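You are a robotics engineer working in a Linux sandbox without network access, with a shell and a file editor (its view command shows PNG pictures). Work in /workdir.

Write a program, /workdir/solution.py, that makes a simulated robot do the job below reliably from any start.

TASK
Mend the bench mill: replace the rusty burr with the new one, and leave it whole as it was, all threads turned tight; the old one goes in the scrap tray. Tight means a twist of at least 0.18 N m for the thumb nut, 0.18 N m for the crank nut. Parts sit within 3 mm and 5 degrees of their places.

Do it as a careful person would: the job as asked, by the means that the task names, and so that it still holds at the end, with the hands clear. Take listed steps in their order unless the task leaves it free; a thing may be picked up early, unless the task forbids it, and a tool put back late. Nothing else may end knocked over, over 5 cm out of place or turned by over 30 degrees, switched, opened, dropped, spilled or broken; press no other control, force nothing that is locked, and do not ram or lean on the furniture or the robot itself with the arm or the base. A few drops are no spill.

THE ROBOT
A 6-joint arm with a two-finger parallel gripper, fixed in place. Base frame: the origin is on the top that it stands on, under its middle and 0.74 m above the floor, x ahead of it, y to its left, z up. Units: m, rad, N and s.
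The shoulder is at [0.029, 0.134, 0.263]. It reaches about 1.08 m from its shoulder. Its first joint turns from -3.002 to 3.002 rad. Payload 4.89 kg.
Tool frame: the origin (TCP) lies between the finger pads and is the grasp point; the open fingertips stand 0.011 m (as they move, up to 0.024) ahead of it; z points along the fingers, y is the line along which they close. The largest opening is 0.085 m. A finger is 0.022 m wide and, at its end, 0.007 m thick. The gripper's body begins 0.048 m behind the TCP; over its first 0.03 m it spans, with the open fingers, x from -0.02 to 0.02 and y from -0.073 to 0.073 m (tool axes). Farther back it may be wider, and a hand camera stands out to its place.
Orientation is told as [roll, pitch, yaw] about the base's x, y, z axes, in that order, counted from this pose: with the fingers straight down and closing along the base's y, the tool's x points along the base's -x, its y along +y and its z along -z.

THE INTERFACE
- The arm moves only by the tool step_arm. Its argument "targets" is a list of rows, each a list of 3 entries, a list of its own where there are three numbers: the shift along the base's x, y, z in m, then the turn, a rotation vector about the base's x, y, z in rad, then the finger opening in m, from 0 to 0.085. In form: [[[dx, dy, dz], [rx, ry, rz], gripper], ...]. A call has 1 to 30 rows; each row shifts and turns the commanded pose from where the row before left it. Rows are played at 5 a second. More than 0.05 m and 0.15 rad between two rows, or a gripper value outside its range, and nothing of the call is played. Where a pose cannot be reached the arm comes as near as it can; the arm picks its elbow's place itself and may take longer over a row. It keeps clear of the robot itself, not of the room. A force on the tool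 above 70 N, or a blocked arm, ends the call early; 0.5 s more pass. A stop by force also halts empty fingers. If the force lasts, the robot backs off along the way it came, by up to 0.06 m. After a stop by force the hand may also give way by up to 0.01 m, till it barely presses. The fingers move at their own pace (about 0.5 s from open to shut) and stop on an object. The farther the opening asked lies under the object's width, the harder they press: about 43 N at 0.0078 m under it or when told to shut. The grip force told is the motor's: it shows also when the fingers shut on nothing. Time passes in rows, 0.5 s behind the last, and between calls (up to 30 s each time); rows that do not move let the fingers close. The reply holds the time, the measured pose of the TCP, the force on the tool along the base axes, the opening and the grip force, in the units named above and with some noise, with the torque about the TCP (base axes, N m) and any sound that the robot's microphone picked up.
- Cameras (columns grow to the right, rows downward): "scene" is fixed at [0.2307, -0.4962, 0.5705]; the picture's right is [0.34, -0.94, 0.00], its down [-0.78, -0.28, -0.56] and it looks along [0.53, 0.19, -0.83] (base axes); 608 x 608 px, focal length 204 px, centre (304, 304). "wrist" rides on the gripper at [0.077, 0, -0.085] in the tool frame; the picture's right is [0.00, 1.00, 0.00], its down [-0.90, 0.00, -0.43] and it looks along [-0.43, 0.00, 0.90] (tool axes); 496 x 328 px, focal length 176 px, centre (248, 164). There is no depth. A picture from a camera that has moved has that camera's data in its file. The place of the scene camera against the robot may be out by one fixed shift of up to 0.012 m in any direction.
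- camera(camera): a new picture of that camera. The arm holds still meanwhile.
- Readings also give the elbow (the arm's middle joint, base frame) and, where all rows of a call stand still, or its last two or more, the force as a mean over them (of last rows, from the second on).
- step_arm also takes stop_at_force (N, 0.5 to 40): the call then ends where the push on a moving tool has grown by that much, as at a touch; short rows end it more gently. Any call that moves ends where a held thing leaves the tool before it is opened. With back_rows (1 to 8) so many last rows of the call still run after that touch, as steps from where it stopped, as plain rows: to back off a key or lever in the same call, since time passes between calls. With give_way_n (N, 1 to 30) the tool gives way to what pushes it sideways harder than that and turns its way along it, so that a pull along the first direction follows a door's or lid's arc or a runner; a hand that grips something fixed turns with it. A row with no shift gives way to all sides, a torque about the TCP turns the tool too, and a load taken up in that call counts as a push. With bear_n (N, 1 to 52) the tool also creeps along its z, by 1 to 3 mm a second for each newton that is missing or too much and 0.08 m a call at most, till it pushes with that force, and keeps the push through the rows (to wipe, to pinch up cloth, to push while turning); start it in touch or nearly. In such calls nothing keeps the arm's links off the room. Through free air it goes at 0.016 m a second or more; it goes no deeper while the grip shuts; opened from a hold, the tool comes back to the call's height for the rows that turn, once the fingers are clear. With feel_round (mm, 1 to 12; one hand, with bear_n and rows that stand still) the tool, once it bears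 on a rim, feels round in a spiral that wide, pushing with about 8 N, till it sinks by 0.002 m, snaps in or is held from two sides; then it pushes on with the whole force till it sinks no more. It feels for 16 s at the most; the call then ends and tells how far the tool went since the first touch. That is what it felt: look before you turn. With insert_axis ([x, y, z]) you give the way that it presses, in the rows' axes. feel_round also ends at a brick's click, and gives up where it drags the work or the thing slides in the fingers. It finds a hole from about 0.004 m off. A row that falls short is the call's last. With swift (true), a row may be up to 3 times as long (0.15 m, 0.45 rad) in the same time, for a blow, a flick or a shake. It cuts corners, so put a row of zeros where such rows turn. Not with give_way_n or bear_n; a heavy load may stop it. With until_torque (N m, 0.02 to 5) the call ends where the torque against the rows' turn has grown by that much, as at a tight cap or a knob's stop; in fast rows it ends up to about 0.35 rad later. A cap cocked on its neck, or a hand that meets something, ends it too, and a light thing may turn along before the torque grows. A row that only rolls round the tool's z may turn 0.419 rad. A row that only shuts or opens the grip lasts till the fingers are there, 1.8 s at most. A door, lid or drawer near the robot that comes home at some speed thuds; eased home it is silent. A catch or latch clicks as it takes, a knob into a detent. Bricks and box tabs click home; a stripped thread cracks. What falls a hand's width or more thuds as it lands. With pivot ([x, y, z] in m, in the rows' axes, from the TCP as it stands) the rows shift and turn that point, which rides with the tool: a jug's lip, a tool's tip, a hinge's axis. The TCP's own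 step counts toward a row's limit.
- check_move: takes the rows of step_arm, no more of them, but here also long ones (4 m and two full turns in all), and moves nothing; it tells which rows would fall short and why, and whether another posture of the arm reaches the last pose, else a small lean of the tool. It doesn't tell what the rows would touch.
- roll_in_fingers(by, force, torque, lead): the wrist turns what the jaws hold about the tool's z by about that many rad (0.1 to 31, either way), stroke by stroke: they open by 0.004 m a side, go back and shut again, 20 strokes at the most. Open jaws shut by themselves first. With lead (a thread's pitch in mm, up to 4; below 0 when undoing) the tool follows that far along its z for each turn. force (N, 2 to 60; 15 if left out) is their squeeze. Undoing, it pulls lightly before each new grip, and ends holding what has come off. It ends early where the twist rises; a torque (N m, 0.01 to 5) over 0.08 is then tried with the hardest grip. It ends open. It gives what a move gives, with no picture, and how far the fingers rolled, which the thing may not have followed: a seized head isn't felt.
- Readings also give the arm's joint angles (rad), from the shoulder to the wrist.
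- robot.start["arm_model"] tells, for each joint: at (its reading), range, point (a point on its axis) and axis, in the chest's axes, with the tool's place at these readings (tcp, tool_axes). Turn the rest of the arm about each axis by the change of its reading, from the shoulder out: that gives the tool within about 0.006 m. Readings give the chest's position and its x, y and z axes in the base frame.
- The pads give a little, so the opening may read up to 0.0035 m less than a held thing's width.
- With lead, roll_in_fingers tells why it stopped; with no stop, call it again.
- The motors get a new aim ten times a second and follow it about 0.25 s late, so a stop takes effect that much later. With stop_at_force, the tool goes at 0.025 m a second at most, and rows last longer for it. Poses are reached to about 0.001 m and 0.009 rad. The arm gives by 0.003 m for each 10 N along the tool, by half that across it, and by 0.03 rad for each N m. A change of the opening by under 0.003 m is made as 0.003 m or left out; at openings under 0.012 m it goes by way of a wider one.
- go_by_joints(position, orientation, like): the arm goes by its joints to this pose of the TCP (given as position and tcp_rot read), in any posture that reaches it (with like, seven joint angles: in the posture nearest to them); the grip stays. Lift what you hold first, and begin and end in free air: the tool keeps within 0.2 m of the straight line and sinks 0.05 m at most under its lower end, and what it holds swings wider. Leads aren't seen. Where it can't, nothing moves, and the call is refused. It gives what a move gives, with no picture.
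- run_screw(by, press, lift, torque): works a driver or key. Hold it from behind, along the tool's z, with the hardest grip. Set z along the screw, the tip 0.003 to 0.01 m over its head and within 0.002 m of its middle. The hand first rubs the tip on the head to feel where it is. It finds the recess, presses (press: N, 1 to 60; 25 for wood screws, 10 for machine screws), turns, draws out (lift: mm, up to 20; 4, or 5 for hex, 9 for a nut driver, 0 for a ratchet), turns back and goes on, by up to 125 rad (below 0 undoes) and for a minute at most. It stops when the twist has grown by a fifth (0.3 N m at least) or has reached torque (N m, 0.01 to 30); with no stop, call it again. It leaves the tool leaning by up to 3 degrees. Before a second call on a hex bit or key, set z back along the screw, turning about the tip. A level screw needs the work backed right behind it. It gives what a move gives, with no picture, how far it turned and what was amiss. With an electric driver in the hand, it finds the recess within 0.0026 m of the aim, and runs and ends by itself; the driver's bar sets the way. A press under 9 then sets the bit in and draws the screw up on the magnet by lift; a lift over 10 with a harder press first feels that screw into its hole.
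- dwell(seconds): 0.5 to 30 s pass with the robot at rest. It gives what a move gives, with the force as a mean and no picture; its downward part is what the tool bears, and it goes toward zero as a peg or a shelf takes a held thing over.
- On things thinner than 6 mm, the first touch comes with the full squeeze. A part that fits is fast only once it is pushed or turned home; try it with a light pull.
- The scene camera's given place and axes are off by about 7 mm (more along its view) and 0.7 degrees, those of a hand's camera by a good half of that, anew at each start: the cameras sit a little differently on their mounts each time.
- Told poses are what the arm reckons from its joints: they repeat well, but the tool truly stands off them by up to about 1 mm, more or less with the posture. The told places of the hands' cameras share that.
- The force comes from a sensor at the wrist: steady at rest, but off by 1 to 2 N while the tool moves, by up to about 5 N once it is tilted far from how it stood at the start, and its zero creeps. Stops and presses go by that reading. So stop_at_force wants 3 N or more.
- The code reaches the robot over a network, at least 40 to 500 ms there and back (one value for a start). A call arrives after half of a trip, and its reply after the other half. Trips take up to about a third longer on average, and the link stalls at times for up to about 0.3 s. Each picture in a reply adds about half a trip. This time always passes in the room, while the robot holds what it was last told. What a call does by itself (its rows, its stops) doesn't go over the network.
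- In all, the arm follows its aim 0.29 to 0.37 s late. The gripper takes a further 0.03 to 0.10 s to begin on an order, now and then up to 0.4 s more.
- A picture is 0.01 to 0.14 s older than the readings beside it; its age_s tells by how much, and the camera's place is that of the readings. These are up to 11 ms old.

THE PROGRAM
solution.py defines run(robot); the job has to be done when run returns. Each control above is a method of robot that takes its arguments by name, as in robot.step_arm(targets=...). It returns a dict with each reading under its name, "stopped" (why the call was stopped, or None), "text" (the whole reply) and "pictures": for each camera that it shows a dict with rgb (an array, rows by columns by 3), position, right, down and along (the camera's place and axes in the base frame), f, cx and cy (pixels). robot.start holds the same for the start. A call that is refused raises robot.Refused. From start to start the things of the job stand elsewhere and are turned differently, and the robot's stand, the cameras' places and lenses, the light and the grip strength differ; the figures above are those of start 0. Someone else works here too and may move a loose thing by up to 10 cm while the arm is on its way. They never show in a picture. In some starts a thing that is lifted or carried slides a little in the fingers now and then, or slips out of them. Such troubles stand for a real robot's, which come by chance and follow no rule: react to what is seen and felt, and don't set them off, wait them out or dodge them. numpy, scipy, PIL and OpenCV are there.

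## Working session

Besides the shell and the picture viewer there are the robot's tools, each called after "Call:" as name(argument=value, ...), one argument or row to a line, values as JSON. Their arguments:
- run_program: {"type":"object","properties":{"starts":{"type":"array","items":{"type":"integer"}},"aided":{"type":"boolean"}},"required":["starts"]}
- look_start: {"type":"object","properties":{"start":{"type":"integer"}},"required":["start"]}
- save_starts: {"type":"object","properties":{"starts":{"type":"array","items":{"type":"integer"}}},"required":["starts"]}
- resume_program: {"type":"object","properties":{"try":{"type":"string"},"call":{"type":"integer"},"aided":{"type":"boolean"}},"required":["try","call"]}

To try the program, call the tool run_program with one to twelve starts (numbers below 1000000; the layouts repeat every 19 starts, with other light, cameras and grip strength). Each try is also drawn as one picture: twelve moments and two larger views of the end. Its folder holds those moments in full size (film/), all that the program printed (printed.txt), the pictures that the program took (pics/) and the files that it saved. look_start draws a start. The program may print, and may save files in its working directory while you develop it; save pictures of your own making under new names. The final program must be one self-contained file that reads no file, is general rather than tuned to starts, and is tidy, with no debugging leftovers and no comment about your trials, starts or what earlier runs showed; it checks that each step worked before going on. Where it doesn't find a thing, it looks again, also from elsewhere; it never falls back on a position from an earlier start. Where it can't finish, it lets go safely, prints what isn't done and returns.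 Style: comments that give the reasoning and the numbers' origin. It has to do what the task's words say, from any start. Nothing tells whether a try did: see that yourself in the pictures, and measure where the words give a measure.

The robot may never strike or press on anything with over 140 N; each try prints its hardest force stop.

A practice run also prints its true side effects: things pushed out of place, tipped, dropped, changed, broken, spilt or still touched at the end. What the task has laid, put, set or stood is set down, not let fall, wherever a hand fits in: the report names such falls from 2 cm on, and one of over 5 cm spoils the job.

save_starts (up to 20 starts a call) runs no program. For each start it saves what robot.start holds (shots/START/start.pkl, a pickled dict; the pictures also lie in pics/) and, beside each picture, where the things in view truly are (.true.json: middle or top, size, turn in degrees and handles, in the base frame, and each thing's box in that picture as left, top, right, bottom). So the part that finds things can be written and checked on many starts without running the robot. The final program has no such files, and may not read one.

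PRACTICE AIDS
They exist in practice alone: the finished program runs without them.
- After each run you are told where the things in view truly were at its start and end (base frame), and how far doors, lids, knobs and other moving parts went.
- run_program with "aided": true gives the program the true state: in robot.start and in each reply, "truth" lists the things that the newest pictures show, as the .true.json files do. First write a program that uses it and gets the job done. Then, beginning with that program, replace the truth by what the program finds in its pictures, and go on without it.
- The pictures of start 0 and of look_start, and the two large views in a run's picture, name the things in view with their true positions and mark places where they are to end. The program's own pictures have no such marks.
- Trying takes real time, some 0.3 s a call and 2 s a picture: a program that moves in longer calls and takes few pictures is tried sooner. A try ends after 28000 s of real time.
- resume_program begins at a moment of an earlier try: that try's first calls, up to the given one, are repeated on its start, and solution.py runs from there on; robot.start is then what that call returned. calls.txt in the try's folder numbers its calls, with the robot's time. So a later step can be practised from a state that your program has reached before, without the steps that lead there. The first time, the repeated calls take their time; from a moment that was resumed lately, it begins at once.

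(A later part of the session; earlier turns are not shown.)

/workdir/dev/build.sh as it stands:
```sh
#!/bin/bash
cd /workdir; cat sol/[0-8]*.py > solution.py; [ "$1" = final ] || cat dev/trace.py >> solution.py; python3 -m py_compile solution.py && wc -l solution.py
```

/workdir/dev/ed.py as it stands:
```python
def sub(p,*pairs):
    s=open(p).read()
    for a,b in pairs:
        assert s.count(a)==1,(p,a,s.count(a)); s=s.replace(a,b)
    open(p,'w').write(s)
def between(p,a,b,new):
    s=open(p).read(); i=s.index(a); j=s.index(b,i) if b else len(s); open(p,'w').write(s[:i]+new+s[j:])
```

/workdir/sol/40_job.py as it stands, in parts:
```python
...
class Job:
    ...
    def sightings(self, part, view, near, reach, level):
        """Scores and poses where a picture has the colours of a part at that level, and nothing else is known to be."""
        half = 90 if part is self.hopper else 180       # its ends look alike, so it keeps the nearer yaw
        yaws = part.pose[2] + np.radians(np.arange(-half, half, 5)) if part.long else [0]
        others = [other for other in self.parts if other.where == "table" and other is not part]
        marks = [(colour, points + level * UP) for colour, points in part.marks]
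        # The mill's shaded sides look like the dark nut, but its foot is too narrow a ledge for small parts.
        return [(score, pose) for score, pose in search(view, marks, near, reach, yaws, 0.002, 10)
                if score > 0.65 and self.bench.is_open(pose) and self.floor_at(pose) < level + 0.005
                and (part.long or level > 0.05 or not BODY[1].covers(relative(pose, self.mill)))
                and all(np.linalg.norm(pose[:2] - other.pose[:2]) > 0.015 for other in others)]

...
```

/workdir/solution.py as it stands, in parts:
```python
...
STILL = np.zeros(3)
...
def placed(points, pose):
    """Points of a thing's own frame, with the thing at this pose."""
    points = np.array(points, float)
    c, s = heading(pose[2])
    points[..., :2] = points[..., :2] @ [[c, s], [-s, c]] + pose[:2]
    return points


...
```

```bash
cd /workdir; cat sol/10_head.py sol/25_models.py sol/30_arm.py
```

```text
"""Mend the bench mill: take it apart, swap the burr, and build it up again.

Lengths are in m, angles in rad, forces in N. A pose on the table is (x, y, yaw).
The mill's own axes are u along its length and v along the crank.
"""
from functools import cache

import cv2
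import numpy as np
from scipy import ndimage
from scipy.spatial.transform import Rotation

UP = np.array([0.0, 0.0, 1.0])
STILL = np.zeros(3)


class Trouble(Exception):
    """A step did not work out."""


def heading(angle):
    return np.array([np.cos(angle), np.sin(angle)])


def wrap(angle, period=2 * np.pi):
    return (angle + period / 2) % period - period / 2


def placed(points, pose):
    """Points of a thing's own frame, with the thing at this pose."""
    points = np.array(points, float)
    c, s = heading(pose[2])
    points[..., :2] = points[..., :2] @ [[c, s], [-s, c]] + pose[:2]
    return points


def ramp(value, low, high):
    return np.clip((value - low) / (high - low), 0, 1).astype(np.float32)


def circle(radius, z, u=0.0, v=0.0, count=16):
    angle = np.arange(count) * 2 * np.pi / count
    return np.column_stack([u + radius * np.cos(angle), v + radius * np.sin(angle), np.full(count, z)])


def span(low, high, step=0.008):
    return np.linspace(low, high, int(np.ceil(abs(high - low) / step)) + 1)


def lattice(xs, ys, zs):
    return np.stack(np.meshgrid(xs, ys, zs, indexing="ij"), -1).reshape(-1, 3).astype(float)


# ---------------------------------------------------------------- the things
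# Sizes are those of the mill's parts, as measured with the calibrated hand camera.

WIDE = 0.085            # the largest opening
STUD = 0.072            # the two studs stand this far along u from the spindle
KNOB = 0.085            # and the crank's knob this far along v

BODY = [block(0.0897, 0.0537, 0.068, 0.076, "top"), block(0.1037, 0.0655, 0.0, 0.01, "outline")]
POSTS = [disc(0.006, 0.076, 0.178)] + [disc(0.006, 0.076, 0.116, u=u) for u in (-STUD, STUD)]

# Each part stands on z = 0 with its axis at u = v = 0.
THUMB_NUT, CRANK_NUT = ([disc(bore, 0.016, 0.016, "hole"), disc(0.0125, 0.0057, 0.016, "outline"),
                         disc(0.0075, 0.0, 0.0057, "flank"), disc(bore, 0.0, 0.0, "hole")] for bore in (0.003, 0.004))
CRANK = [disc(0.012, 0.008, 0.037, v=KNOB), disc(0.004, 0.012, 0.012, "hole"), disc(0.011, 0.0, 0.012, "outline"),
         block(0.0068, 0.042, 0.0, 0.006, "outline", v=0.045)]
HOPPER = [disc(0.01, 0.036, 0.05), block(0.034, 0.004, 0.036, 0.042), disc(0.0345, 0.042, 0.042, "hole"),
          disc(0.0383, 0.03, 0.042), block(0.088, 0.0298, 0.0, 0.006, "outline")]
TRAY = block(0.067, 0.052, 0.0, 0.004)      # its floor
CUP = disc(0.033, 0.0, 0.04)
BURR = [disc(0.02, 0.022, 0.022, "bore"), disc(0.0249, 0.0, 0.022, "polished"), disc(0.017, 0.0, 0.0, "bore")]

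# Marks are (colour, points); a search looks for all of them together.
DECK_MARKS = [("pale", lattice(np.linspace(-0.08, 0.08, 5), [-0.046, 0.046], [0.076]))]
BARE_MARKS = [("table", np.vstack([lattice([-0.13, 0.13], [-0.04, 0, 0.04], [0]),
                                   lattice([-0.07, 0, 0.07], [-0.09, 0.09], [0])]))]
HOPPER_MARKS = [("copper", circle(0.03, 0.04)), ("dark", lattice([-0.08, -0.05, 0.05, 0.08], [-0.02, 0.02], [0.006]))]
UNDERSIDE_MARKS = [("dark", circle(0.024, 0.0)), HOPPER_MARKS[1],
                   ("not dark", np.vstack([lattice([-0.07, 0.07], [-0.04, 0.04], [0]), lattice([-0.1, 0.1], [0], [0])]))]
CRANK_MARKS = [("blue", lattice([0], np.arange(0.025, 0.07, 0.005), [0.006])),
               ("copper", circle(0.004, 0.032, v=KNOB, count=4))]
BURR_MARKS = [("grey", circle(0.0222, 0.022, count=24)), ("green", circle(0.011, 0.022, count=8)),
              ("green", circle(0.033, 0.022)), ("table", circle(0.045, 0.01))]
RUST_MARKS = [("copper", circle(0.0222, 0.022, count=24)), ("table", circle(0.045, 0.01))]
CUP_MARKS = [("white", np.vstack([circle(0.024, 0.038), circle(0.012, 0.038, count=8)])),
             ("clean table", circle(0.046, 0.038))]
TRAY_MARKS = [("red", lattice(np.linspace(-0.062, 0.062, 6), np.linspace(-0.047, 0.047, 5), [0.018]))]
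TRAY_FLOOR = lattice(np.linspace(-0.05, 0.05, 35), np.linspace(-0.035, 0.035, 25), [0.012])
TRAY_YAWS = np.radians(np.arange(0, 180, 10))


def nut_marks(colour):
    return [(colour, circle(0.008, 0.012, count=8)), ("not " + colour, circle(0.022, 0.01))]


def raised(solids, z):
    return [solid.moved(z * UP) for solid in solids]


def finger_tip(opening):
    """From the TCP to the fingers' ends, which swing forward as they shut."""
    return np.interp(opening, [0.026, 0.05, 0.076, 0.085], [0.0237, 0.0208, 0.0142, 0.0107])


class Part:
    """A part of the mill. It is on the "mill", in the "hand", on the "table", in the "tray" or "lost".

    It is modelled either as standing, with the grip that its seat needs, or as a stray that has been dropped.
    """

    def __init__(self, name, solids, marks, seat, width, above, handle, lean=0.0, facing=None, tilts=(), hinge=0.0,
                 stroke=None, start=None):
        self.name = name
        self.upright = solids, marks, above, lean       # the TCP's height over its foot when gripped; the hand's lean
        self.seat = np.array(seat, float)       # its foot's place in the mill's frame
        self.width = width                      # across the jaws
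        self.length = np.ptp(np.vstack([solid.corners for solid in solids]), axis=0).max()
        self.handle = np.array(handle, float)   # a round place by which a stray can be gripped from any side
        self.facing = facing                    # the tool's yaw against its own; None if it is round
        self.tilts = np.radians([0, *tilts])    # the ways in which it can come to rest
        self.hinge = hinge                      # the direction, from u, in which it tips
        self.stroke = stroke                    # a nut: how far the hand has room to turn it at a time
        self.start = start                      # a nut: its foot's height where the thread begins
        self.where = "mill"
        self.pose = None                        # where it lies, or was last seen
        self.slipped = False                    # whether it fell from the hand when it was last lost
        self.turn = 0.0                         # the tool's yaw against its own in the present grip
        self.mill = None                        # the mill's pose as measured from over the seat
        self.home = None                        # its pose in that frame, as the gripping hand saw it
        self.stand()

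    long = property(lambda self: self.facing is not None)
    on_side = property(lambda self: 0 < abs(self.tilt) < 3)
    capsized = property(lambda self: self.long and self.tilt > 3)       # the hopper, with its plate uppermost
    shut = property(lambda self: self.least - 0.006)    # well under its width, for the full squeeze

    def stand(self):
        self.stray, self.tilt, self.prop = False, 0.0, 0.0
        self.solids, self.marks, self.above, self.lean = self.upright
        self.open = min(self.width + 0.015, WIDE)
        self.least, self.most = self.width - 0.004, self.width + 0.004      # the jaws may read 3.5 mm off
        self.aside = 0.005      # times the lean's sine: how far the TCP stands off, for the pads to meet it

    def lie(self, tilt=0.0, prop=0.0):
        """Model it as a stray, tipped so far or propped up so high, with its origin on the floor under its handle."""
        self.stand()
        self.stray, self.tilt, self.prop = True, tilt, prop
        turn = Rotation.from_rotvec(tilt * np.append(heading(self.hinge + np.pi / 2), 0))
        handle = turn.apply(self.handle)
        shift = np.append(-handle[:2], prop - min(turn.apply(solid.corners)[:, 2].min() for solid in self.solids))
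        self.solids, self.handle_height = [solid.moved(shift, turn) for solid in self.solids], handle[2] + shift[2]
        if self.capsized:       # its plate then hides the bowl from the camera and from the fingers
            self.marks, self.handle_height = UNDERSIDE_MARKS, shift[2]
        if self.long:
            self.marks = [(colour, turn.apply(points) + shift) for colour, points in self.marks]
            self.open = min(self.open + 0.014, WIDE)    # room for the knob end to end
        elif self.on_side and not self.stroke:      # a burr is then no ring but a blob, like a nut at any tilt
            self.marks = [(self.marks[0][0], circle(0.007, 0.04, count=8))] + 3 * self.marks[-1:]
        self.least, self.most = self.width / 2, self.open - 0.003
        # The fingertips go 12 mm past the handle, or to 5 mm over the floor, of which a lean takes 2.5.
        self.above = max(self.handle_height - 0.012, 0.005) + finger_tip(self.width)
        self.aside = finger_tip(self.width) - 0.005

    def axis_pose(self):
        """The pose of an upright part's axis."""
        return np.append(placed(-self.handle[:2] * self.stray, self.pose), self.pose[2])

    def rest(self):
        """It lies on the table. Unless it was upright, how it lies has to be seen anew."""
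        self.where, self.pose = "lost" if self.tilt or self.prop else "table", self.axis_pose()
        self.stand()


@cache
def hand_shape(opening):
    """Points that fill the hand's convex pieces in the tool frame: two fingers, palm, side box, camera, wrist."""
    tip, half = finger_tip(opening), opening / 2
    stations = [-0.08, tip - 0.05, tip - 0.02]      # the fingers grow stouter from 20 mm behind their ends
    sections = [0.02, 0.02, 0.012], [0.01, half - 0.004, half], [0.07, half + 0.032, half + 0.009]
    finger = []
    for z in span(-0.08, tip):
        side, inner, outer = (np.interp(z, stations, section) for section in sections)
        finger.append(lattice(span(-side, side), span(inner, outer), [z]))
    return [np.vstack(finger), np.vstack(finger) * [1, -1, 1],
            lattice(span(-0.02, 0.025), span(-0.04, 0.04), [-0.048, -0.08]),
            lattice(span(-0.055, -0.035), span(-0.025, 0.025), [-0.083, -0.12]),
            lattice(span(0.05, 0.1), span(-0.025, 0.025), [-0.083, -0.115]),
            np.vstack([circle(0.04 if z > -0.17 else 0.062, z, count=32) for z in span(-0.09, -0.27, 0.02)])]


def attitude(yaw, lean, bank=0.0):
    """The tool's turn from fingers-down: leaning its body toward `yaw`, the camera uppermost, or banking to the right."""
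    return Rotation.from_euler("xyz", [bank, lean, yaw])


def from_tool(points, position, turn):
    return turn.apply(points * [-1, 1, -1]) + position


class Bench:
    """Where the table top is bare, and how high things on it may stand.

    Space through which any picture shows the top is empty; all else counts as filled.
    It is carved in 10 mm columns, and kept in finer cells for the sake of the things whose shape is known.
    """
    CELL = 0.0025

    def __init__(self, far_views, near_views, centre):
        ticks, levels = np.arange(-0.7, 0.7, 4 * self.CELL), np.arange(0, 0.3, 0.015)
        self.corner = centre + ticks[0] - 1.5 * self.CELL
        space = lattice(centre[0] + ticks, centre[1] + ticks, levels).reshape(len(ticks), len(ticks), -1, 3)
        self.places = space[::2, ::2, 0, :2].reshape(-1, 2)     # those to try for putting things down

        def carve(views):
            empty = np.zeros(space.shape[:3], bool)
            for view in views:
                pixels = view.project(space).reshape(len(ticks), -1, 2)
                table, tray = (view.sample(view.maps[name], pixels).reshape(empty.shape) > 0.9 for name in ("table", "red"))
                empty |= table | tray & (levels > 0.025)
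            return empty.repeat(4, 0).repeat(4, 1)

        empty = carve(near_views)
        self.bare = empty[..., 0].copy()        # a far view may also see in under what overhangs
        empty |= carve(far_views)
        self.inside = np.zeros(self.bare.shape, np.uint8)
        paint(self.inside, cv2.boxPoints(cv2.minAreaRect(cv2.findNonZero(empty[..., 0].astype(np.uint8)))), 1)
        self.to_edge = self.depth(self.inside)
        self.fixed = (np.where(empty.any(2), levels[empty.argmax(2)], 0.3) * (self.to_edge > 0.015)).astype(np.float32)

    def depth(self, region):
        """How far each cell lies within a region."""
        return cv2.distanceTransform(region.astype(np.uint8), cv2.DIST_L2, 5) * self.CELL

    def cells(self, points):
        index = np.round((points[..., :2] - self.corner) / self.CELL).astype(int)
        return tuple(np.moveaxis(np.clip(index, 0, len(self.bare) - 1), -1, 0))

    def is_open(self, place):
        """Whether a place is on the table and not under something tall."""
        return self.inside[self.cells(place)] and self.fixed[self.cells(place)] < 0.05

    def overhung(self, places):
        """How far places lie within 0.14 m of something tall, which may lean out beyond its mapped heights."""
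        return np.maximum(0.14 - self.depth(self.fixed < 0.1)[self.cells(places)], 0)

    def footprint(self, solid, pose):
        mask = np.zeros(self.bare.shape, np.uint8)
        paint(mask, ((placed(solid.corners, pose)[:, :2] - self.corner) / self.CELL)[:, ::-1], 0)
        return mask > 0

    def forget(self, solid, pose):
        """Take a known thing, and the fringe that it hid, out of the fixed heights."""
        self.fixed[self.depth(~self.footprint(solid, pose)) < 0.03] = 0

    def heights(self, things, margin):
        """The fixed heights with these (solids, pose) added, all widened by a margin."""
        heights = self.fixed.copy()
        for solids, pose in things:
            for solid in solids:
                heights[self.footprint(solid, pose) & (heights < solid.top)] = solid.top
        radius = int(round(margin / self.CELL))
        return cv2.dilate(heights, cv2.getStructuringElement(cv2.MORPH_ELLIPSE, (2 * radius + 1,) * 2))

# ---------------------------------------------------------------- the arm

# The arm's lengths are those of its model.
UPPER, FORE = 0.425, 0.392
WRIST = 0.242           # from the TCP back to the wrist's cross joint
ASIDE = 0.134           # the upper arm and the wrist run so far to the left of the first joint
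CRUISE = 0.31           # the TCP passes over everything on the table at this height


class Arm:
    """Rows shift the commanded pose, so that is tracked here; a stop sets it to the measured one."""

    def __init__(self, robot):
        self.robot, self.now = robot, robot.start
        self.grip = min(WIDE, self.now["width"])
        self.pivot = np.array(self.now["arm_model"]["point"][0][:2])
        self.shoulder = np.array([0, ASIDE, self.now["chest position"][2]])     # in the arm's own plane
        # The camera is rigid on the hand. Placing it by the TCP's reading keeps sight and touch in one frame.
        picture = self.now["pictures"]["wrist"]
        axes = Rotation.from_matrix(np.array([picture["right"], picture["down"], picture["along"]]).T)
        self.eye = self.rotation.inv().apply(picture["position"] - self.position), self.rotation.inv() * axes
        self.mount = np.zeros(6)
        self.resync()

    position = property(lambda self: np.array(self.now["position"], float))
    rotation = property(lambda self: Rotation.from_euler("xyz", self.now["tcp_rot"]))
    force = property(lambda self: np.array(self.now["contact_force"], float))
    twist = property(lambda self: self.now["moment"][2])
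    width = property(lambda self: self.now["width"])

    def resync(self):
        self.aim, self.turn = self.position, self.rotation
        joints, (bank, self.lean, yaw) = self.now["joint angles"], self.now["tcp_rot"]
        self.bank = bank if abs(bank) > 0.05 else 0.0       # less than that is the arm's give
        wound = joints[0] - joints[-1]      # tells how many times round the yaw is
        self.yaw = wound + wrap(yaw - wound)

    def swing(self, place, yaw=0.0, lean=0.0):
        """The first joint's angle for a tool pose."""
        x, y = np.moveaxis(place[..., :2] + WRIST * np.sin(lean) * heading(yaw) - self.pivot, -1, 0)
        return np.arctan2(y, x) - np.arcsin(ASIDE / np.maximum(np.hypot(x, y), ASIDE))

    def wrist_joint(self, position, yaw, lean):
        """The arm's plane as a pose, and in it the first wrist joint, 0.1 nearer the base than the cross joint."""
        swing = self.swing(position, yaw, lean)
        back = attitude(yaw - swing, lean).apply(UP)
        inward = np.cross(back, [0, 1, 0])
        tool = placed(position - np.append(self.pivot, 0), (0, 0, -swing))
        return np.append(self.pivot, swing), tool + WRIST * back + 0.1 * inward / np.linalg.norm(inward)

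    def underside(self, position, yaw, lean):
        """Points under the links. The wrist comes low as the tool leans, the rest as the arm stretches."""
        plane, joint = self.wrist_joint(position, yaw, lean)
        ahead, _, rise = joint - self.shoulder
        far = np.hypot(ahead, rise)
        slope = np.arctan2(rise, ahead) + np.arccos(min((far ** 2 + UPPER ** 2 - FORE ** 2) / (2 * far * UPPER), 1))
        elbow = self.shoulder + UPPER * np.array([np.cos(slope), 0, np.sin(slope)])
        # The links are about 0.1 thick. The shoulder's own sweep cannot be helped, so that end is left out.
        links = np.vstack([np.linspace(self.shoulder, elbow, 25)[10:], np.linspace(elbow, joint, 25) - [0, ASIDE, 0]])
        links = (links[:, None] + lattice([0], span(-0.05, 0.05), [-0.05])).reshape(-1, 3)
        points = placed(np.vstack([links, joint + lattice(span(-0.055, 0.055), span(-0.19, 0.06), [-0.06])]), plane)
        return points[np.linalg.norm(points[:, :2] - self.pivot, axis=1) > 0.2]     # nearer in stands the robot itself

    def drawn_in(self, position, yaw, lean):
        """This pose, or one so much nearer the base that the arm stays 20 mm short of straight."""
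        plane, joint = self.wrist_joint(position, yaw, lean)
        ahead, _, rise = joint - self.shoulder
        excess = ahead - np.sqrt((UPPER + FORE - 0.02) ** 2 - rise ** 2)
        return position - max(excess, 0) * np.append(heading(plane[2]), 0), yaw, lean

    def wound(self, yaw, place, period=2 * np.pi):
        """Of the yaws that serve alike, the one nearest the middle of the last joint's range."""
        middle = self.swing(place)
        return middle + wrap(yaw - middle, period)

    def play(self, rows, **options):
        """Play rows of (shift, turn, opening). True if a touch or the like ended them early."""
        steps = np.array([np.concatenate(row[:2]) for row in rows])
        # The robot rounds each row to 0.1 mm; rounding the running sum keeps that from adding up.
        steps = np.diff(np.cumsum(steps, 0).round(4), axis=0, prepend=0).round(4)
        targets = [[step[:3].tolist(), step[3:].tolist(), round(float(row[2]), 4)] for step, row in zip(steps, rows)]
        for first in range(0, len(targets), 30):
            batch = targets[first:first + 30]
            self.now = self.robot.step_arm(targets=batch, **options)
            self.grip = batch[-1][2]
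            if self.now["stopped"] or "bear_n" in options:
                self.resync()
                return bool(self.now["stopped"])
            for shift, turn, _ in batch:
                self.aim, self.turn = self.aim + shift, Rotation.from_rotvec(turn) * self.turn
                self.yaw += turn[2]
        return False

    def line(self, start, end, pace, spin=0.135):
        """Rows from one (position, yaw, lean, bank) to another, within a row's limits of 0.05 m and 0.15 rad."""
        shift, turn = end[0] - start[0], np.subtract(end[1:], start[1:])
        count = int(np.ceil(max(np.linalg.norm(shift) / pace, np.linalg.norm(turn) / spin, 1)))
        turns = [attitude(*angles) for angles in np.linspace(start[1:], end[1:], count + 1)]
        return [(shift / count, (after * before.inv()).as_rotvec(), self.grip) for before, after in zip(turns, turns[1:])]

    def move(self, *stations, pace=0.045, **options):
        """Go through (position, yaw, lean) stations in straight lines. A station may add a bank."""
        here = (self.aim, self.yaw, self.lean, self.bank)
        rows = []
        for station in stations:
            last, here = here, (*station, 0.0)[:4]
            rows += self.line(last, here, pace)
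        # A stop leaves the commanded pose a little askew; the first row takes that out.
        askew = attitude(self.yaw, self.lean, self.bank) * self.turn.inv()
        rows[0] = (rows[0][0], (Rotation.from_rotvec(rows[0][1]) * askew).as_rotvec(), self.grip)
        if askew.magnitude() > 0.012:
            rows[:1] = [(rows[0][0] / 2, rows[0][1] / 2, self.grip)] * 2
        if self.play(rows, **options):
            return True
        self.yaw, self.lean, self.bank = here[1:]
        return False

    def roll(self, angle, grip, pace=0.4):
        """Rows that only roll the upright tool; such rows may turn 0.419 rad."""
        count = int(np.ceil(abs(angle) / pace))
        return [(STILL, UP * angle / count, grip) for _ in range(count)]

    def jaws(self, opening):
        self.play([(STILL, STILL, opening)])

    def reaches(self, position, yaw, lean, bank=0.0):
        """Whether the arm gets there, by way of a point high above, without meeting itself."""
        above = np.append(position[:2], max(CRUISE, position[2]))
        rows = self.line((self.aim, self.yaw, self.lean, self.bank), (above, yaw, lean, bank), 1.0, 1.0)
        rows.append((position - above, STILL, self.grip))
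        return "would fall short" not in self.robot.check_move(targets=[[a.tolist(), b.tolist(), c] for a, b, c in rows])

    def look(self):
        """A picture from the hand, with the hand itself masked out."""
        hand = [from_tool(piece, self.position, self.rotation) for piece in hand_shape(round(self.width, 3))[:3]]
        return View(self.robot.camera(camera="wrist")["pictures"]["wrist"], self.position + self.rotation.apply(self.eye[0]),
                    (self.rotation * self.eye[1]).as_matrix(), self.mount, hand)
```

```bash
cd /workdir; python3 - <<'E'
exec(open('dev/ed.py').read())
sub('sol/40_job.py',
("""        others = [other for other in self.parts if other.where == "table" and other is not part]
        marks =""","""        # The crank's orange knob looks like a brass nut. No two parts' middles come within 20 mm of each other.
        taken = [point for other in self.parts if other.where == "table" and other is not part
                 for point in placed([STILL, other.handle], other.pose)]
        marks ="""),
("""all(np.linalg.norm(pose[:2] - other.pose[:2]) > 0.015 for other in others)]""",
 """all(np.linalg.norm(pose[:2] - point[:2]) > 0.02 for point in taken)]"""))
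E
dev/build.sh final; python3 -m pyflakes solution.py 2>&1 | head; grep -n -i "truth\|pickle\|open(\|debug\|trial\|start [0-9]" solution.py | head; awk 'length>135' solution.py | wc -l; cat sol/20_vision.py; md5sum solution.py
```

```text
1591 solution.py
python3.13: No module named pyflakes
484:    def is_open(self, place):
906:                if score > 0.65 and self.bench.is_open(pose) and self.floor_at(pose) < level + 0.005
0

# ---------------------------------------------------------------- pictures

class View:
    """A picture, its camera, and maps of what its colours mean."""

    def __init__(self, picture, origin, axes, mount, covers):
        self.origin, self.axes = origin, axes
        self.focal = picture["f"]
        self.middle = np.array([picture["cx"], picture["cy"]]) - 0.5
        self.mount = mount      # the error of the camera's seat (shift, turn), shared by all views
        self.image = cv2.GaussianBlur(np.asarray(picture["rgb"], np.float32), (0, 0), 0.7)
        self.hidden = np.zeros(self.image.shape[:2], np.uint8)
        for body in covers:
            paint(self.hidden, self.project(body), 4)
        self.maps = colour_maps(self.image, self.hidden == 0)

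    def camera(self, mount=None):
        mount = self.mount if mount is None else mount
        return self.origin + self.axes @ mount[:3], self.axes @ Rotation.from_rotvec(mount[3:]).as_matrix()

    def project(self, points, mount=None):
        origin, axes = self.camera(mount)
        local = (points - origin) @ axes
        return self.middle + self.focal * local[..., :2] / np.maximum(local[..., 2:], 1e-3)

    def sample(self, layer, pixels, outside=0.0):
        pixels = np.clip(pixels, -9, 9999).astype(np.float32)
        return cv2.remap(layer, pixels[..., 0], pixels[..., 1], cv2.INTER_LINEAR, borderValue=outside)

    def share(self, layer, points):
        """The share of these points that have a map's colour."""
        return np.mean(self.sample(layer, self.project(points)[None]) > 0.5)

    def plan(self, name, xs, ys, z):
        """A colour map as seen from straight above, true for things at height z."""
        points = lattice(xs, ys, [z]).reshape(len(xs), len(ys), 3)
        layer = self.sample(self.maps[name.removeprefix("not ")], self.project(points))
        return 1 - layer if name.startswith("not ") else layer


def paint(mask, pixels, margin):
    hull = cv2.convexHull(np.clip(pixels, -3000, 3000).round().astype(np.int32))
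    cv2.fillConvexPoly(mask, hull, 1)
    cv2.polylines(mask, [hull], True, 1, 2 * margin)


def colour_maps(image, clear):
    """Colours are taken as log ratios against the green table top, the largest thing in view.

    That cancels exposure and colour cast. The limits lie midway between the materials.
    """
    logs = np.log(image + 4)
    red, green, blue = np.moveaxis(logs, -1, 0)
    likely = clear & (green > red - 0.07) & (green > blue + 0.08) & (green > np.log(80))
    if likely.sum() > 200:
        logs = logs - np.median(logs[likely], axis=0)
    red, green, blue = np.moveaxis(logs, -1, 0)
    light, warm, yellow = logs.mean(-1), red - green, green - blue
    greenness = 0.35 * yellow - 0.65 * warm
    # The top has soft shadows but no sharp edges, so edges fence it off from pale things.
    # An edge may lie in the hue alone, whose steps are about a fifth of those in brightness.
    slope = np.maximum(np.hypot(*np.gradient(cv2.GaussianBlur(light, (0, 0), 0.8))),
                       5 * np.hypot(*np.gradient(cv2.GaussianBlur(greenness, (0, 0), 1.5))))
    top = clear & (greenness > -0.052) & (yellow > -0.13) & (yellow < 0.22) & (light > -1.3)
    labels, _ = ndimage.label(ndimage.binary_opening(top & (slope < 0.045)))
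    sizes = np.bincount(labels.ravel(), minlength=2)[1:]
    table = ndimage.binary_dilation(labels == 1 + sizes.argmax(), mask=top).astype(np.float32)
    # Bare steel is grey against the table right beside it, which is greener in the shade.
    nearby = cv2.GaussianBlur(greenness * table, (0, 0), 10) / (cv2.GaussianBlur(table, (0, 0), 10) + 1e-3)
    grey = ramp(nearby - greenness, 0.015, 0.055)
    white = ramp(-greenness, 0.02, 0.04) * ramp(light, -0.7, -0.4) * ramp(-abs(warm), -0.25, -0.18)
    # Where polished metal mirrors a lamp, its colour is washed out.
    glare = (1 - table) * ramp(image[..., :2].min(-1), 225, 245) * ramp(light, 0.05, 0.12)
    plain = (1 - table) * ramp(-abs(warm - 0.06), -0.2, -0.14) * ramp(-abs(yellow + 0.1), -0.25, -0.15)
    maps = {
        "table": table,
        "grey": grey,
        "green": 1 - grey,
        "white": white,
        "clean table": table * (1 - white),
        "pale": plain * ramp(light, -0.6, -0.25),
        "dark": plain * ramp(-light, 0.05, 0.35),
        "blue": ramp(-yellow, 0.15, 0.28) * ramp(-warm, -0.04, 0.04),
        "copper": ramp(warm, 0.08, 0.18) * ramp(yellow, -0.03, 0.1),
        "red": ramp(warm, 0.3, 0.45) * ramp(-yellow, -0.22, -0.1),
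        "brass": np.maximum(ramp(yellow, 0.15, 0.3) * ramp(-warm, -0.6, -0.45), glare),
    }
    return {name: layer * clear for name, layer in maps.items()}


# ---------------------------------------------------------------- finding and measuring

def search(view, marks, centre, reach, yaws, step, count=3):
    """The poses near a place where the picture best shows a thing's coloured marks.

    Each group of marks scores the share that has its colour; all groups have to fit.
    """
    pad = int(max(np.hypot(*points[:, :2].T).max() for _, points in marks) / step) + 2
    size = 2 * int(reach / step) + 1
    ticks = (np.arange(size + 2 * pad) - size // 2 - pad) * step
    layers = [view.plan(name, centre[0] + ticks, centre[1] + ticks, points[:, 2].mean()) for name, points in marks]
    best, best_yaw = np.zeros((size, size), np.float32), np.zeros((size, size))
    for yaw in yaws:
        score = np.ones_like(best)
        for layer, (_, points) in zip(layers, marks):
            cells = np.round(placed(points, (0, 0, yaw))[:, :2] / step).astype(int) + pad
            score *= sum(layer[i:i + size, j:j + size] for i, j in cells) / len(cells)
        best_yaw[score > best] = yaw
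        best = np.maximum(best, score)
    found, apart = [], int(0.02 / step)
    smooth = cv2.GaussianBlur(best, (0, 0), 1)
    for _ in range(count):
        i, j = np.unravel_index(smooth.argmax(), smooth.shape)
        pose = np.array([centre[0] + ticks[i + pad], centre[1] + ticks[j + pad], best_yaw[i, j]])
        found.append((best[i, j] ** (1 / len(marks)), pose))
        smooth[max(i - apart, 0):i + apart + 1, max(j - apart, 0):j + apart + 1] = -1
    return found


def search_all(views, marks, centre, yaws):
    """The best score and pose that any of these pictures gives on the whole table."""
    return max((search(view, marks, centre, 0.6, yaws, 0.005, 1)[0] for view in views), key=lambda found: found[0])


class Solid:
    """A prism from `foot` to `rim`, with the kind of `edge` by which it is measured, if any."""

    def __init__(self, rim, foot, normals, edge, axis=UP):
        self.rim, self.foot, self.normals, self.edge, self.axis = rim, foot, normals, edge, axis
        self.corners = np.vstack([rim, foot])
        self.top = self.corners[:, 2].max()

    def moved(self, shift, turn=Rotation.identity(), measured=True):
        return Solid(turn.apply(self.rim) + shift, turn.apply(self.foot) + shift, turn.apply(self.normals),
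                     self.edge if measured else None, turn.apply(self.axis))

    def covers(self, point):
        return np.all(np.sum((point[:2] - self.rim[:, :2]) * self.normals[:, :2], 1) <= 0)


def disc(radius, bottom, top, edge=None, u=0.0, v=0.0):
    count = max(24, int(radius * 2000))
    return Solid(circle(radius, top, u, v, count), circle(radius, bottom, u, v, count), circle(1, 0, count=count), edge)


def block(half_u, half_v, bottom, top, edge=None, v=0.0):
    outline, normals = [], []
    for normal in ([1, 0, 0], [-1, 0, 0], [0, 1, 0], [0, -1, 0]):
        along = np.abs(normal)[[1, 0, 2]] * [half_u, half_v, 0]
        for share in np.linspace(-0.98, 0.98, int(along.sum() / 0.002)):
            outline.append(np.multiply(normal, [half_u, half_v, 0]) + share * along + [0, v, 0])
            normals.append(normal)
    return Solid(outline + top * UP, outline + bottom * UP, np.array(normals, float), edge)


def visible_edges(view, solids, pose):
    """Edge points of a model (solids listed from its top down) that this view shows."""
    covered = view.hidden.copy()
    eye, axis = view.camera()[0], placed(solids[0].axis, (0, 0, pose[2]))
    sight = eye - placed(solids[0].rim[0], pose)
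    end_on = sight @ axis / np.linalg.norm(sight)
    order = 1 if end_on > 0 else -1     # a tipped thing may show its underside
    plain = {"outline": True, "top": True, "polished": True,
             "hole": abs(end_on) > 0.45, "bore": abs(end_on) > 0.2,     # these close up when seen from the side
             "flank": abs(end_on) < 0.7}                                # from the end, its own part is behind it
    for index, solid in list(enumerate(solids))[::order]:
        if plain.get(solid.edge):
            near, far = (solid.rim, solid.foot)[::order]
            normals = placed(solid.normals, (0, 0, pose[2]))
            facing = np.sum((eye - placed(near, pose)) * normals, 1) > 0
            model = np.where(facing[:, None], far, near) if solid.edge in ("outline", "flank") else near
            if solid.edge == "polished" and abs(axis[2]) < 0.5:     # only what faces up does not mirror the table
                model, normals = np.vstack([near[facing], far[facing]]), np.tile(normals[facing], (2, 1))
            points = placed(model, pose)
            pixels = view.project(points)
            shown = view.sample(covered.astype(np.float32), pixels[None], 1.0)[0] == 0
            shown &= np.all((pixels > 5) & (pixels < 2 * view.middle - 5), axis=1)
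            along = view.project(points + 1e-4 * np.cross(axis, normals)) - pixels
            across = along[:, ::-1] * [1, -1] / (np.linalg.norm(along, axis=1, keepdims=True) + 1e-9)
            across *= np.sign(np.sum(across * (view.project(points + 1e-4 * normals) - pixels), 1))[:, None]
            if shown.any():
                yield index, model[shown], pixels[shown], across[shown]
        if solid.edge not in ("hole", "bore"):
            paint(covered, view.project(placed(solid.corners, pose)), 2)


def nearest_edges(view, pixels, across, reach):
    """Where, within `reach` px across the model's edge, the colour changes most, and how much."""
    steps = np.arange(-reach - 1, reach + 1.01, 0.5)
    profile = view.sample(view.image, pixels[:, None] + steps[:, None] * across[:, None])
    change = np.linalg.norm(profile[:, 2:] - profile[:, :-2], axis=2)
    steps = steps[2:-2]
    before, here, after = change[:, :-2], change[:, 1:-1], change[:, 2:]
    peaks = here * (here >= before) * (here >= after)
    pick = np.arange(len(pixels)), np.argmax(np.sqrt(peaks) * np.exp(-0.5 * (steps / reach) ** 2), axis=1)
    bend = np.minimum(before[pick] - 2 * here[pick] + after[pick], -1e-6)
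    offset = steps[pick[1]] + np.clip(0.25 * (before[pick] - after[pick]) / bend, -0.25, 0.25)
    return pixels + offset[:, None] * across, ramp(peaks[pick], 4, 20)


def fit(views, solids, pose, reaches=(5, 3, 2, 1.5), calibrate=False):
    """Lay a model's edges on the pictures' edges. Gives the pose and the share that agrees.

    Blur moves an edge toward its dark or light side, so each solid may swell by a part of a pixel.
    With `calibrate`, views from all round also give the error of the camera's seat.
    """
    mount = views[0].mount
    state = np.concatenate([pose, mount, np.zeros(len(solids))])
    # How far each unknown may be off beforehand; the seat's figures are those stated for the camera.
    seat = [0.004] * 3 + [0.007] * 3 if calibrate else [1e-7] * 6
    spread = np.array([0.05, 0.05, 0.3] + seat + [0.3] * len(solids))
    prior = state.copy()
    for reach in reaches:
        matches = [(view, index, points, across, *nearest_edges(view, pixels, across, reach))
                   for view in views for index, points, pixels, across in visible_edges(view, solids, state[:3])]
        if sum(len(match[2]) for match in matches) < 12:
            return np.array(pose), 0.0
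        strength = np.concatenate([match[5] for match in matches])

        def misses(x):
            return np.concatenate([np.sum((view.project(placed(points, x), x[3:9]) - seen) * across, 1) + x[9 + index]
                                   for view, index, points, across, seen, _ in matches])

        miss = misses(state)
        slopes = np.column_stack([(misses(state + nudge) - miss) * 1e3 for nudge in np.diag(spread * 1e-3)])
        change = np.zeros(len(state))
        for scale in np.geomspace(reach, reach / 4, 5):
            weight = strength / (1 + ((miss + slopes @ change) / scale) ** 2) ** 2
            change = -np.linalg.solve(slopes.T * weight @ slopes + np.eye(len(state)),
                                      slopes.T * weight @ miss + (state - prior) / spread)
        state += change * spread
        if calibrate:
            mount[:] = state[3:9]
    return state[:3], float(np.mean((abs(misses(state)) < 0.8) & (strength > 0.1)))


def best_fit(views, solids, guesses, reaches):
    """A fit can settle on the wrong edges, so it is started from several guesses."""
    return max((fit(views, solids, guess, reaches) for guess in guesses), key=lambda found: found[1])


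def around(pose, radius):
    return pose + np.vstack([np.zeros(3), circle(radius, 0, count=6)])
b980bd89bfb9006a701a43aa1b17d54c  solution.py
```

Call:
run_program(
  starts=[500,501,502,503,504,505,506,507,508,509],
)

```text
start 500: the program ran to its end; ended at 1224 s after 526 calls; force stops 0; side effects: none; picture: runs/054_start500/film.png
truly, at the start (base frame, m): bench mill middle [0.498, -0.336, 0.089], turned -24.0 degrees; grinding cone middle [0.498, -0.336, 0.086], turned -24.0 degrees; burr middle [0.371, -0.507, 0.011], turned -25.0 degrees; copper hopper middle [0.498, -0.336, 0.123], turned -24.0 degrees; mill crank middle [0.515, -0.297, 0.172], turned 66.0 degrees; thumb nut middle [0.432, -0.307, 0.112], turned -24.0 degrees; thumb nut middle [0.564, -0.365, 0.112], turned -24.0 degrees; crank nut middle [0.498, -0.336, 0.174], turned -24.0 degrees; rusty burr middle [0.498, -0.336, 0.087], turned -24.0 degrees; burr scrap top [0.752, -0.33, 0.004], turned 0.0 degrees
truly, at the end (base frame, m): bench mill middle [0.498, -0.335, 0.089], turned -24.0 degrees; grinding cone middle [0.497, -0.335, 0.086], turned -24.0 degrees; burr middle [0.497, -0.336, 0.087], turned -25.0 degrees; copper hopper middle [0.497, -0.336, 0.123], turned -24.0 degrees; mill crank middle [0.514, -0.297, 0.172], turned 66.0 degrees; thumb nut middle [0.432, -0.306, 0.112], turned -38.0 degrees; thumb nut middle [0.563, -0.365, 0.112], turned -41.0 degrees; crank nut middle [0.498, -0.335, 0.174], turned -155.0 degrees; rusty burr middle [0.752, -0.327, 0.015], turned -48.0 degrees; burr scrap top [0.752, -0.33, 0.004], turned 0.0 degrees; leaflet middle [0.726, -0.003, 0.133], turned -2.0 degrees
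The mill has its new burr and is whole again; the rusty burr is in the tray.

start 501: the program ran to its end; ended at 1359 s after 513 calls; force stops 0; side effects: none; picture: runs/054_start501/film.png
truly, at the start (base frame, m): bench mill middle [0.436, -0.41, 0.089], turned 5.0 degrees; grinding cone middle [0.436, -0.41, 0.086], turned 5.0 degrees; burr middle [0.178, -0.312, 0.011], turned -38.0 degrees; copper hopper middle [0.436, -0.41, 0.123], turned 5.0 degrees; mill crank middle [0.432, -0.368, 0.173], turned 95.0 degrees; thumb nut middle [0.365, -0.417, 0.112], turned 5.0 degrees; thumb nut middle [0.508, -0.404, 0.112], turned 5.0 degrees; crank nut middle [0.436, -0.41, 0.174], turned 5.0 degrees; rusty burr middle [0.436, -0.41, 0.087], turned 5.0 degrees; burr scrap top [0.652, -0.38, 0.004], turned 0.0 degrees; leaflet middle [0.43, -0.104, 0.133], turned 14.0 degrees
truly, at the end (base frame, m): bench mill middle [0.436, -0.408, 0.089], turned 5.0 degrees; grinding cone middle [0.436, -0.408, 0.086], turned 5.0 degrees; burr middle [0.435, -0.408, 0.087], turned -86.0 degrees; copper hopper middle [0.436, -0.408, 0.123], turned 6.0 degrees; mill crank middle [0.431, -0.366, 0.172], turned 95.0 degrees; thumb nut middle [0.364, -0.415, 0.112], turned -3.0 degrees; thumb nut middle [0.507, -0.401, 0.112], turned 6.0 degrees; crank nut middle [0.436, -0.408, 0.174], turned -141.0 degrees; rusty burr middle [0.652, -0.376, 0.015], turned -7.0 degrees; burr scrap top [0.652, -0.38, 0.004], turned 0.0 degrees; leaflet middle [0.43, -0.104, 0.133], turned 14.0 degrees
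The mill has its new burr and is whole again; the rusty burr is in the tray.

start 502: the program ran to its end; ended at 1379 s after 541 calls; force stops 0; side effects: none; picture: runs/054_start502/film.png
truly, at the start (base frame, m): bench mill middle [0.426, -0.368, 0.089], turned 45.0 degrees; grinding cone middle [0.426, -0.367, 0.086], turned 45.0 degrees; burr middle [0.228, -0.217, 0.011], turned 166.0 degrees; copper hopper middle [0.426, -0.367, 0.123], turned 45.0 degrees; mill crank middle [0.396, -0.338, 0.172], turned 135.0 degrees; thumb nut middle [0.375, -0.419, 0.112], turned 45.0 degrees; thumb nut middle [0.477, -0.316, 0.112], turned 45.0 degrees; crank nut middle [0.426, -0.368, 0.174], turned 45.0 degrees; burr scrap top [0.652, -0.33, 0.004], turned 0.0 degrees; leaflet middle [0.444, 0.002, 0.133], turned 3.0 degrees
truly, at the end (base frame, m): bench mill middle [0.425, -0.366, 0.089], turned 45.0 degrees; grinding cone middle [0.425, -0.366, 0.086], turned 45.0 degrees; burr middle [0.425, -0.367, 0.087], turned 118.0 degrees; copper hopper middle [0.425, -0.367, 0.123], turned 45.0 degrees; mill crank middle [0.395, -0.337, 0.172], turned 135.0 degrees; thumb nut middle [0.374, -0.417, 0.112], turned 50.0 degrees; thumb nut middle [0.476, -0.315, 0.112], turned 65.0 degrees; crank nut middle [0.425, -0.366, 0.174], turned -125.0 degrees; rusty burr middle [0.651, -0.332, 0.015], turned 54.0 degrees; burr scrap top [0.652, -0.33, 0.004], turned 0.0 degrees; leaflet middle [0.482, -0.014, 0.133], turned 5.0 degrees
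Trouble: the crank nut is not where the fingers shut.
The mill has its new burr and is whole again; the rusty burr is in the tray.

start 503: the program ran to its end; ended at 1204 s after 499 calls; force stops 0; side effects: none; picture: runs/054_start503/film.png
truly, at the start (base frame, m): bench mill middle [0.352, -0.348, 0.089], turned -15.0 degrees; grinding cone middle [0.352, -0.348, 0.086], turned -15.0 degrees; burr middle [0.523, -0.284, 0.011], turned 46.0 degrees; copper hopper middle [0.352, -0.348, 0.123], turned -15.0 degrees; mill crank middle [0.363, -0.307, 0.172], turned 75.0 degrees; thumb nut middle [0.283, -0.329, 0.112], turned -15.0 degrees; thumb nut middle [0.421, -0.367, 0.112], turned -15.0 degrees; crank nut middle [0.352, -0.348, 0.174], turned -15.0 degrees; rusty burr middle [0.352, -0.348, 0.087], turned -15.0 degrees; burr scrap top [0.652, -0.33, 0.004], turned 0.0 degrees; leaflet middle [0.651, -0.015, 0.133], turned 5.0 degrees
truly, at the end (base frame, m): bench mill middle [0.352, -0.346, 0.089], turned -16.0 degrees; grinding cone middle [0.352, -0.346, 0.086], turned -16.0 degrees; burr middle [0.352, -0.346, 0.087], turned -44.0 degrees; copper hopper middle [0.352, -0.347, 0.123], turned -16.0 degrees; mill crank middle [0.364, -0.306, 0.172], turned 73.0 degrees; thumb nut middle [0.283, -0.327, 0.112], turned -63.0 degrees; thumb nut middle [0.421, -0.366, 0.112], turned -114.0 degrees; crank nut middle [0.352, -0.346, 0.174], turned -172.0 degrees; rusty burr middle [0.651, -0.328, 0.015], turned -18.0 degrees; burr scrap top [0.652, -0.33, 0.004], turned 0.0 degrees; leaflet middle [0.651, -0.015, 0.133], turned 5.0 degrees
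The mill has its new burr and is whole again; the rusty burr is in the tray.

start 504: the program ran to its end; ended at 1319 s after 505 calls; force stops 0; side effects: none; picture: runs/054_start504/film.png
truly, at the start (base frame, m): bench mill middle [0.427, -0.364, 0.089], turned -25.0 degrees; grinding cone middle [0.427, -0.364, 0.086], turned -25.0 degrees; burr middle [0.212, -0.544, 0.011], turned -171.0 degrees; copper hopper middle [0.427, -0.364, 0.123], turned -25.0 degrees; mill crank middle [0.445, -0.325, 0.172], turned 65.0 degrees; thumb nut middle [0.362, -0.334, 0.112], turned -25.0 degrees; thumb nut middle [0.493, -0.394, 0.112], turned -25.0 degrees; crank nut middle [0.427, -0.364, 0.174], turned -25.0 degrees; rusty burr middle [0.427, -0.364, 0.087], turned -25.0 degrees; burr scrap top [0.652, -0.38, 0.004], turned 0.0 degrees; leaflet middle [0.499, -0.085, 0.133], turned 8.0 degrees
truly, at the end (base frame, m): bench mill middle [0.427, -0.363, 0.089], turned -25.0 degrees; burr middle [0.427, -0.363, 0.087], turned 97.0 degrees; copper hopper middle [0.427, -0.363, 0.123], turned -25.0 degrees; mill crank middle [0.444, -0.325, 0.172], turned 65.0 degrees; thumb nut middle [0.362, -0.333, 0.112], turned 3.0 degrees; thumb nut middle [0.492, -0.393, 0.112], turned 70.0 degrees; crank nut middle [0.427, -0.363, 0.174], turned -142.0 degrees; rusty burr middle [0.649, -0.375, 0.015], turned 1.0 degrees; burr scrap top [0.652, -0.38, 0.004], turned 0.0 degrees; leaflet middle [0.499, -0.085, 0.133], turned 8.0 degrees
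The mill has its new burr and is whole again; the rusty burr is in the tray.

start 505: the program ran to its end; ended at 1372 s after 515 calls; force stops 0; side effects: none; picture: runs/054_start505/film.png
truly, at the start (base frame, m): bench mill middle [0.468, -0.348, 0.089], turned 13.0 degrees; grinding cone middle [0.468, -0.348, 0.086], turned 13.0 degrees; burr middle [0.268, -0.341, 0.011], turned 102.0 degrees; copper hopper middle [0.468, -0.348, 0.123], turned 13.0 degrees; mill crank middle [0.459, -0.307, 0.173], turned 103.0 degrees; thumb nut middle [0.398, -0.365, 0.112], turned 13.0 degrees; thumb nut middle [0.538, -0.331, 0.112], turned 13.0 degrees; crank nut middle [0.468, -0.348, 0.174], turned 13.0 degrees; rusty burr middle [0.468, -0.348, 0.087], turned 13.0 degrees; burr scrap top [0.702, -0.38, 0.004], turned 0.0 degrees; leaflet middle [0.645, -0.07, 0.133], turned -1.0 degrees
truly, at the end (base frame, m): bench mill middle [0.468, -0.347, 0.089], turned 13.0 degrees; burr middle [0.468, -0.347, 0.087], turned -105.0 degrees; copper hopper middle [0.467, -0.347, 0.123], turned 13.0 degrees; mill crank middle [0.458, -0.306, 0.172], turned 103.0 degrees; thumb nut middle [0.398, -0.363, 0.112], turned -29.0 degrees; thumb nut middle [0.538, -0.33, 0.112], turned -7.0 degrees; crank nut middle [0.468, -0.347, 0.174], turned -162.0 degrees; rusty burr middle [0.703, -0.378, 0.015], turned 7.0 degrees; burr scrap top [0.702, -0.38, 0.004], turned 0.0 degrees; leaflet middle [0.645, -0.07, 0.133], turned -1.0 degrees
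The mill has its new burr and is whole again; the rusty burr is in the tray.

start 506: the program ran to its end; ended at 1172 s after 489 calls; force stops 0; side effects: none; picture: runs/054_start506/film.png
truly, at the start (base frame, m): bench mill middle [0.491, -0.35, 0.089], turned -46.0 degrees; grinding cone middle [0.491, -0.35, 0.086], turned -46.0 degrees; burr middle [0.258, -0.474, 0.011], turned -59.0 degrees; copper hopper middle [0.491, -0.35, 0.123], turned -46.0 degrees; mill crank middle [0.522, -0.32, 0.173], turned 44.0 degrees; thumb nut middle [0.441, -0.298, 0.112], turned -46.0 degrees; thumb nut middle [0.541, -0.402, 0.112], turned -46.0 degrees; crank nut middle [0.491, -0.35, 0.174], turned -46.0 degrees; rusty burr middle [0.491, -0.35, 0.087], turned -46.0 degrees; burr scrap top [0.752, -0.33, 0.004], turned 0.0 degrees; leaflet middle [0.615, -0.059, 0.133], turned 2.0 degrees; scrap tray middle [0.752, -0.33, 0.013], turned 0.0 degrees
truly, at the end (base frame, m): bench mill middle [0.491, -0.35, 0.089], turned -46.0 degrees; grinding cone middle [0.491, -0.35, 0.086], turned -46.0 degrees; burr middle [0.491, -0.35, 0.087], turned 10.0 degrees; copper hopper middle [0.492, -0.349, 0.123], turned -46.0 degrees; mill crank middle [0.522, -0.321, 0.172], turned 43.0 degrees; thumb nut middle [0.441, -0.298, 0.112], turned -102.0 degrees; thumb nut middle [0.541, -0.401, 0.112], turned -134.0 degrees; crank nut middle [0.491, -0.35, 0.174], turned 157.0 degrees; rusty burr middle [0.751, -0.327, 0.015], turned -58.0 degrees; burr scrap top [0.752, -0.33, 0.004], turned 0.0 degrees; leaflet middle [0.615, -0.059, 0.133], turned 2.0 degrees
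The mill has its new burr and is whole again; the rusty burr is in the tray.

start 507: the program ran to its end; ended at 1409 s after 504 calls; force stops 0; side effects: none; picture: runs/054_start507/film.png
truly, at the start (base frame, m): bench mill middle [0.423, -0.287, 0.089], turned -2.0 degrees; grinding cone middle [0.423, -0.287, 0.086], turned -2.0 degrees; burr middle [0.307, -0.491, 0.011], turned -45.0 degrees; copper hopper middle [0.423, -0.287, 0.123], turned -2.0 degrees; mill crank middle [0.424, -0.245, 0.173], turned 88.0 degrees; thumb nut middle [0.351, -0.285, 0.112], turned -2.0 degrees; thumb nut middle [0.495, -0.289, 0.112], turned -2.0 degrees; crank nut middle [0.423, -0.287, 0.174], turned -2.0 degrees; rusty burr middle [0.423, -0.287, 0.087], turned -2.0 degrees; burr scrap top [0.652, -0.33, 0.004], turned 0.0 degrees; white grounds cup middle [0.537, -0.545, 0.019], turned -14.0 degrees
truly, at the end (base frame, m): bench mill middle [0.422, -0.285, 0.089], turned -2.0 degrees; burr middle [0.422, -0.285, 0.087], turned -42.0 degrees; copper hopper middle [0.422, -0.284, 0.123], turned -2.0 degrees; mill crank middle [0.424, -0.243, 0.172], turned 87.0 degrees; thumb nut middle [0.35, -0.282, 0.112], turned 7.0 degrees; thumb nut middle [0.494, -0.287, 0.112], turned -11.0 degrees; crank nut middle [0.422, -0.285, 0.174], turned -161.0 degrees; rusty burr middle [0.652, -0.327, 0.015], turned 73.0 degrees; burr scrap top [0.652, -0.33, 0.004], turned 0.0 degrees; leaflet middle [0.635, -0.029, 0.133], turned 11.0 degrees
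The mill has its new burr and is whole again; the rusty burr is in the tray.

start 508: the program ran to its end; ended at 1294 s after 509 calls; force stops 0; side effects: none; picture: runs/054_start508/film.png
truly, at the start (base frame, m): bench mill middle [0.505, -0.275, 0.089], turned -4.0 degrees; grinding cone middle [0.505, -0.275, 0.086], turned -4.0 degrees; burr middle [0.418, -0.522, 0.011], turned -90.0 degrees; copper hopper middle [0.505, -0.275, 0.123], turned -4.0 degrees; mill crank middle [0.508, -0.233, 0.173], turned 86.0 degrees; thumb nut middle [0.433, -0.271, 0.112], turned -4.0 degrees; thumb nut middle [0.577, -0.28, 0.112], turned -4.0 degrees; crank nut middle [0.505, -0.275, 0.174], turned -4.0 degrees; rusty burr middle [0.505, -0.275, 0.087], turned -4.0 degrees; burr scrap top [0.752, -0.33, 0.004], turned 0.0 degrees; leaflet middle [0.654, -0.013, 0.133], turned -12.0 degrees
truly, at the end (base frame, m): bench mill middle [0.505, -0.274, 0.089], turned -4.0 degrees; burr middle [0.505, -0.274, 0.087], turned -89.0 degrees; copper hopper middle [0.505, -0.274, 0.123], turned -3.0 degrees; mill crank middle [0.507, -0.232, 0.172], turned 87.0 degrees; thumb nut middle [0.433, -0.269, 0.112], turned 1.0 degrees; thumb nut middle [0.577, -0.279, 0.112], turned -35.0 degrees; crank nut middle [0.505, -0.274, 0.174], turned -149.0 degrees; rusty burr middle [0.751, -0.326, 0.015], turned -4.0 degrees; burr scrap top [0.752, -0.33, 0.004], turned 0.0 degrees; leaflet middle [0.654, -0.013, 0.133], turned -12.0 degrees
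The mill has its new burr and is whole again; the rusty burr is in the tray.

start 509: the program ran to its end; ended at 1246 s after 506 calls; force stops 0; side effects: none; picture: runs/054_start509/film.png
truly, at the start (base frame, m): bench mill middle [0.321, -0.345, 0.089], turned 22.0 degrees; grinding cone middle [0.321, -0.345, 0.086], turned 22.0 degrees; burr middle [0.102, -0.339, 0.011], turned 72.0 degrees; copper hopper middle [0.321, -0.345, 0.123], turned 22.0 degrees; mill crank middle [0.305, -0.306, 0.173], turned 112.0 degrees; thumb nut middle [0.255, -0.373, 0.112], turned 22.0 degrees; thumb nut middle [0.388, -0.318, 0.112], turned 22.0 degrees; crank nut middle [0.321, -0.345, 0.174], turned 22.0 degrees; burr scrap top [0.602, -0.33, 0.004], turned 0.0 degrees; leaflet middle [0.497, -0.052, 0.133], turned -7.0 degrees; white grounds cup middle [0.487, -0.545, 0.019], turned -14.0 degrees; scrap tray middle [0.602, -0.33, 0.013], turned 0.0 degrees
truly, at the end (base frame, m): bench mill middle [0.32, -0.343, 0.089], turned 22.0 degrees; grinding cone middle [0.32, -0.343, 0.086], turned 22.0 degrees; copper hopper middle [0.32, -0.343, 0.123], turned 22.0 degrees; mill crank middle [0.304, -0.304, 0.172], turned 112.0 degrees; thumb nut middle [0.254, -0.37, 0.112], turned 45.0 degrees; thumb nut middle [0.387, -0.316, 0.112], turned 6.0 degrees; crank nut middle [0.32, -0.343, 0.174], turned -150.0 degrees; rusty burr middle [0.6, -0.326, 0.015], turned 81.0 degrees; burr scrap top [0.602, -0.33, 0.004], turned 0.0 degrees; leaflet middle [0.497, -0.052, 0.133], turned -7.0 degrees
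The mill has its new burr and is whole again; the rusty burr is in the tray.
```

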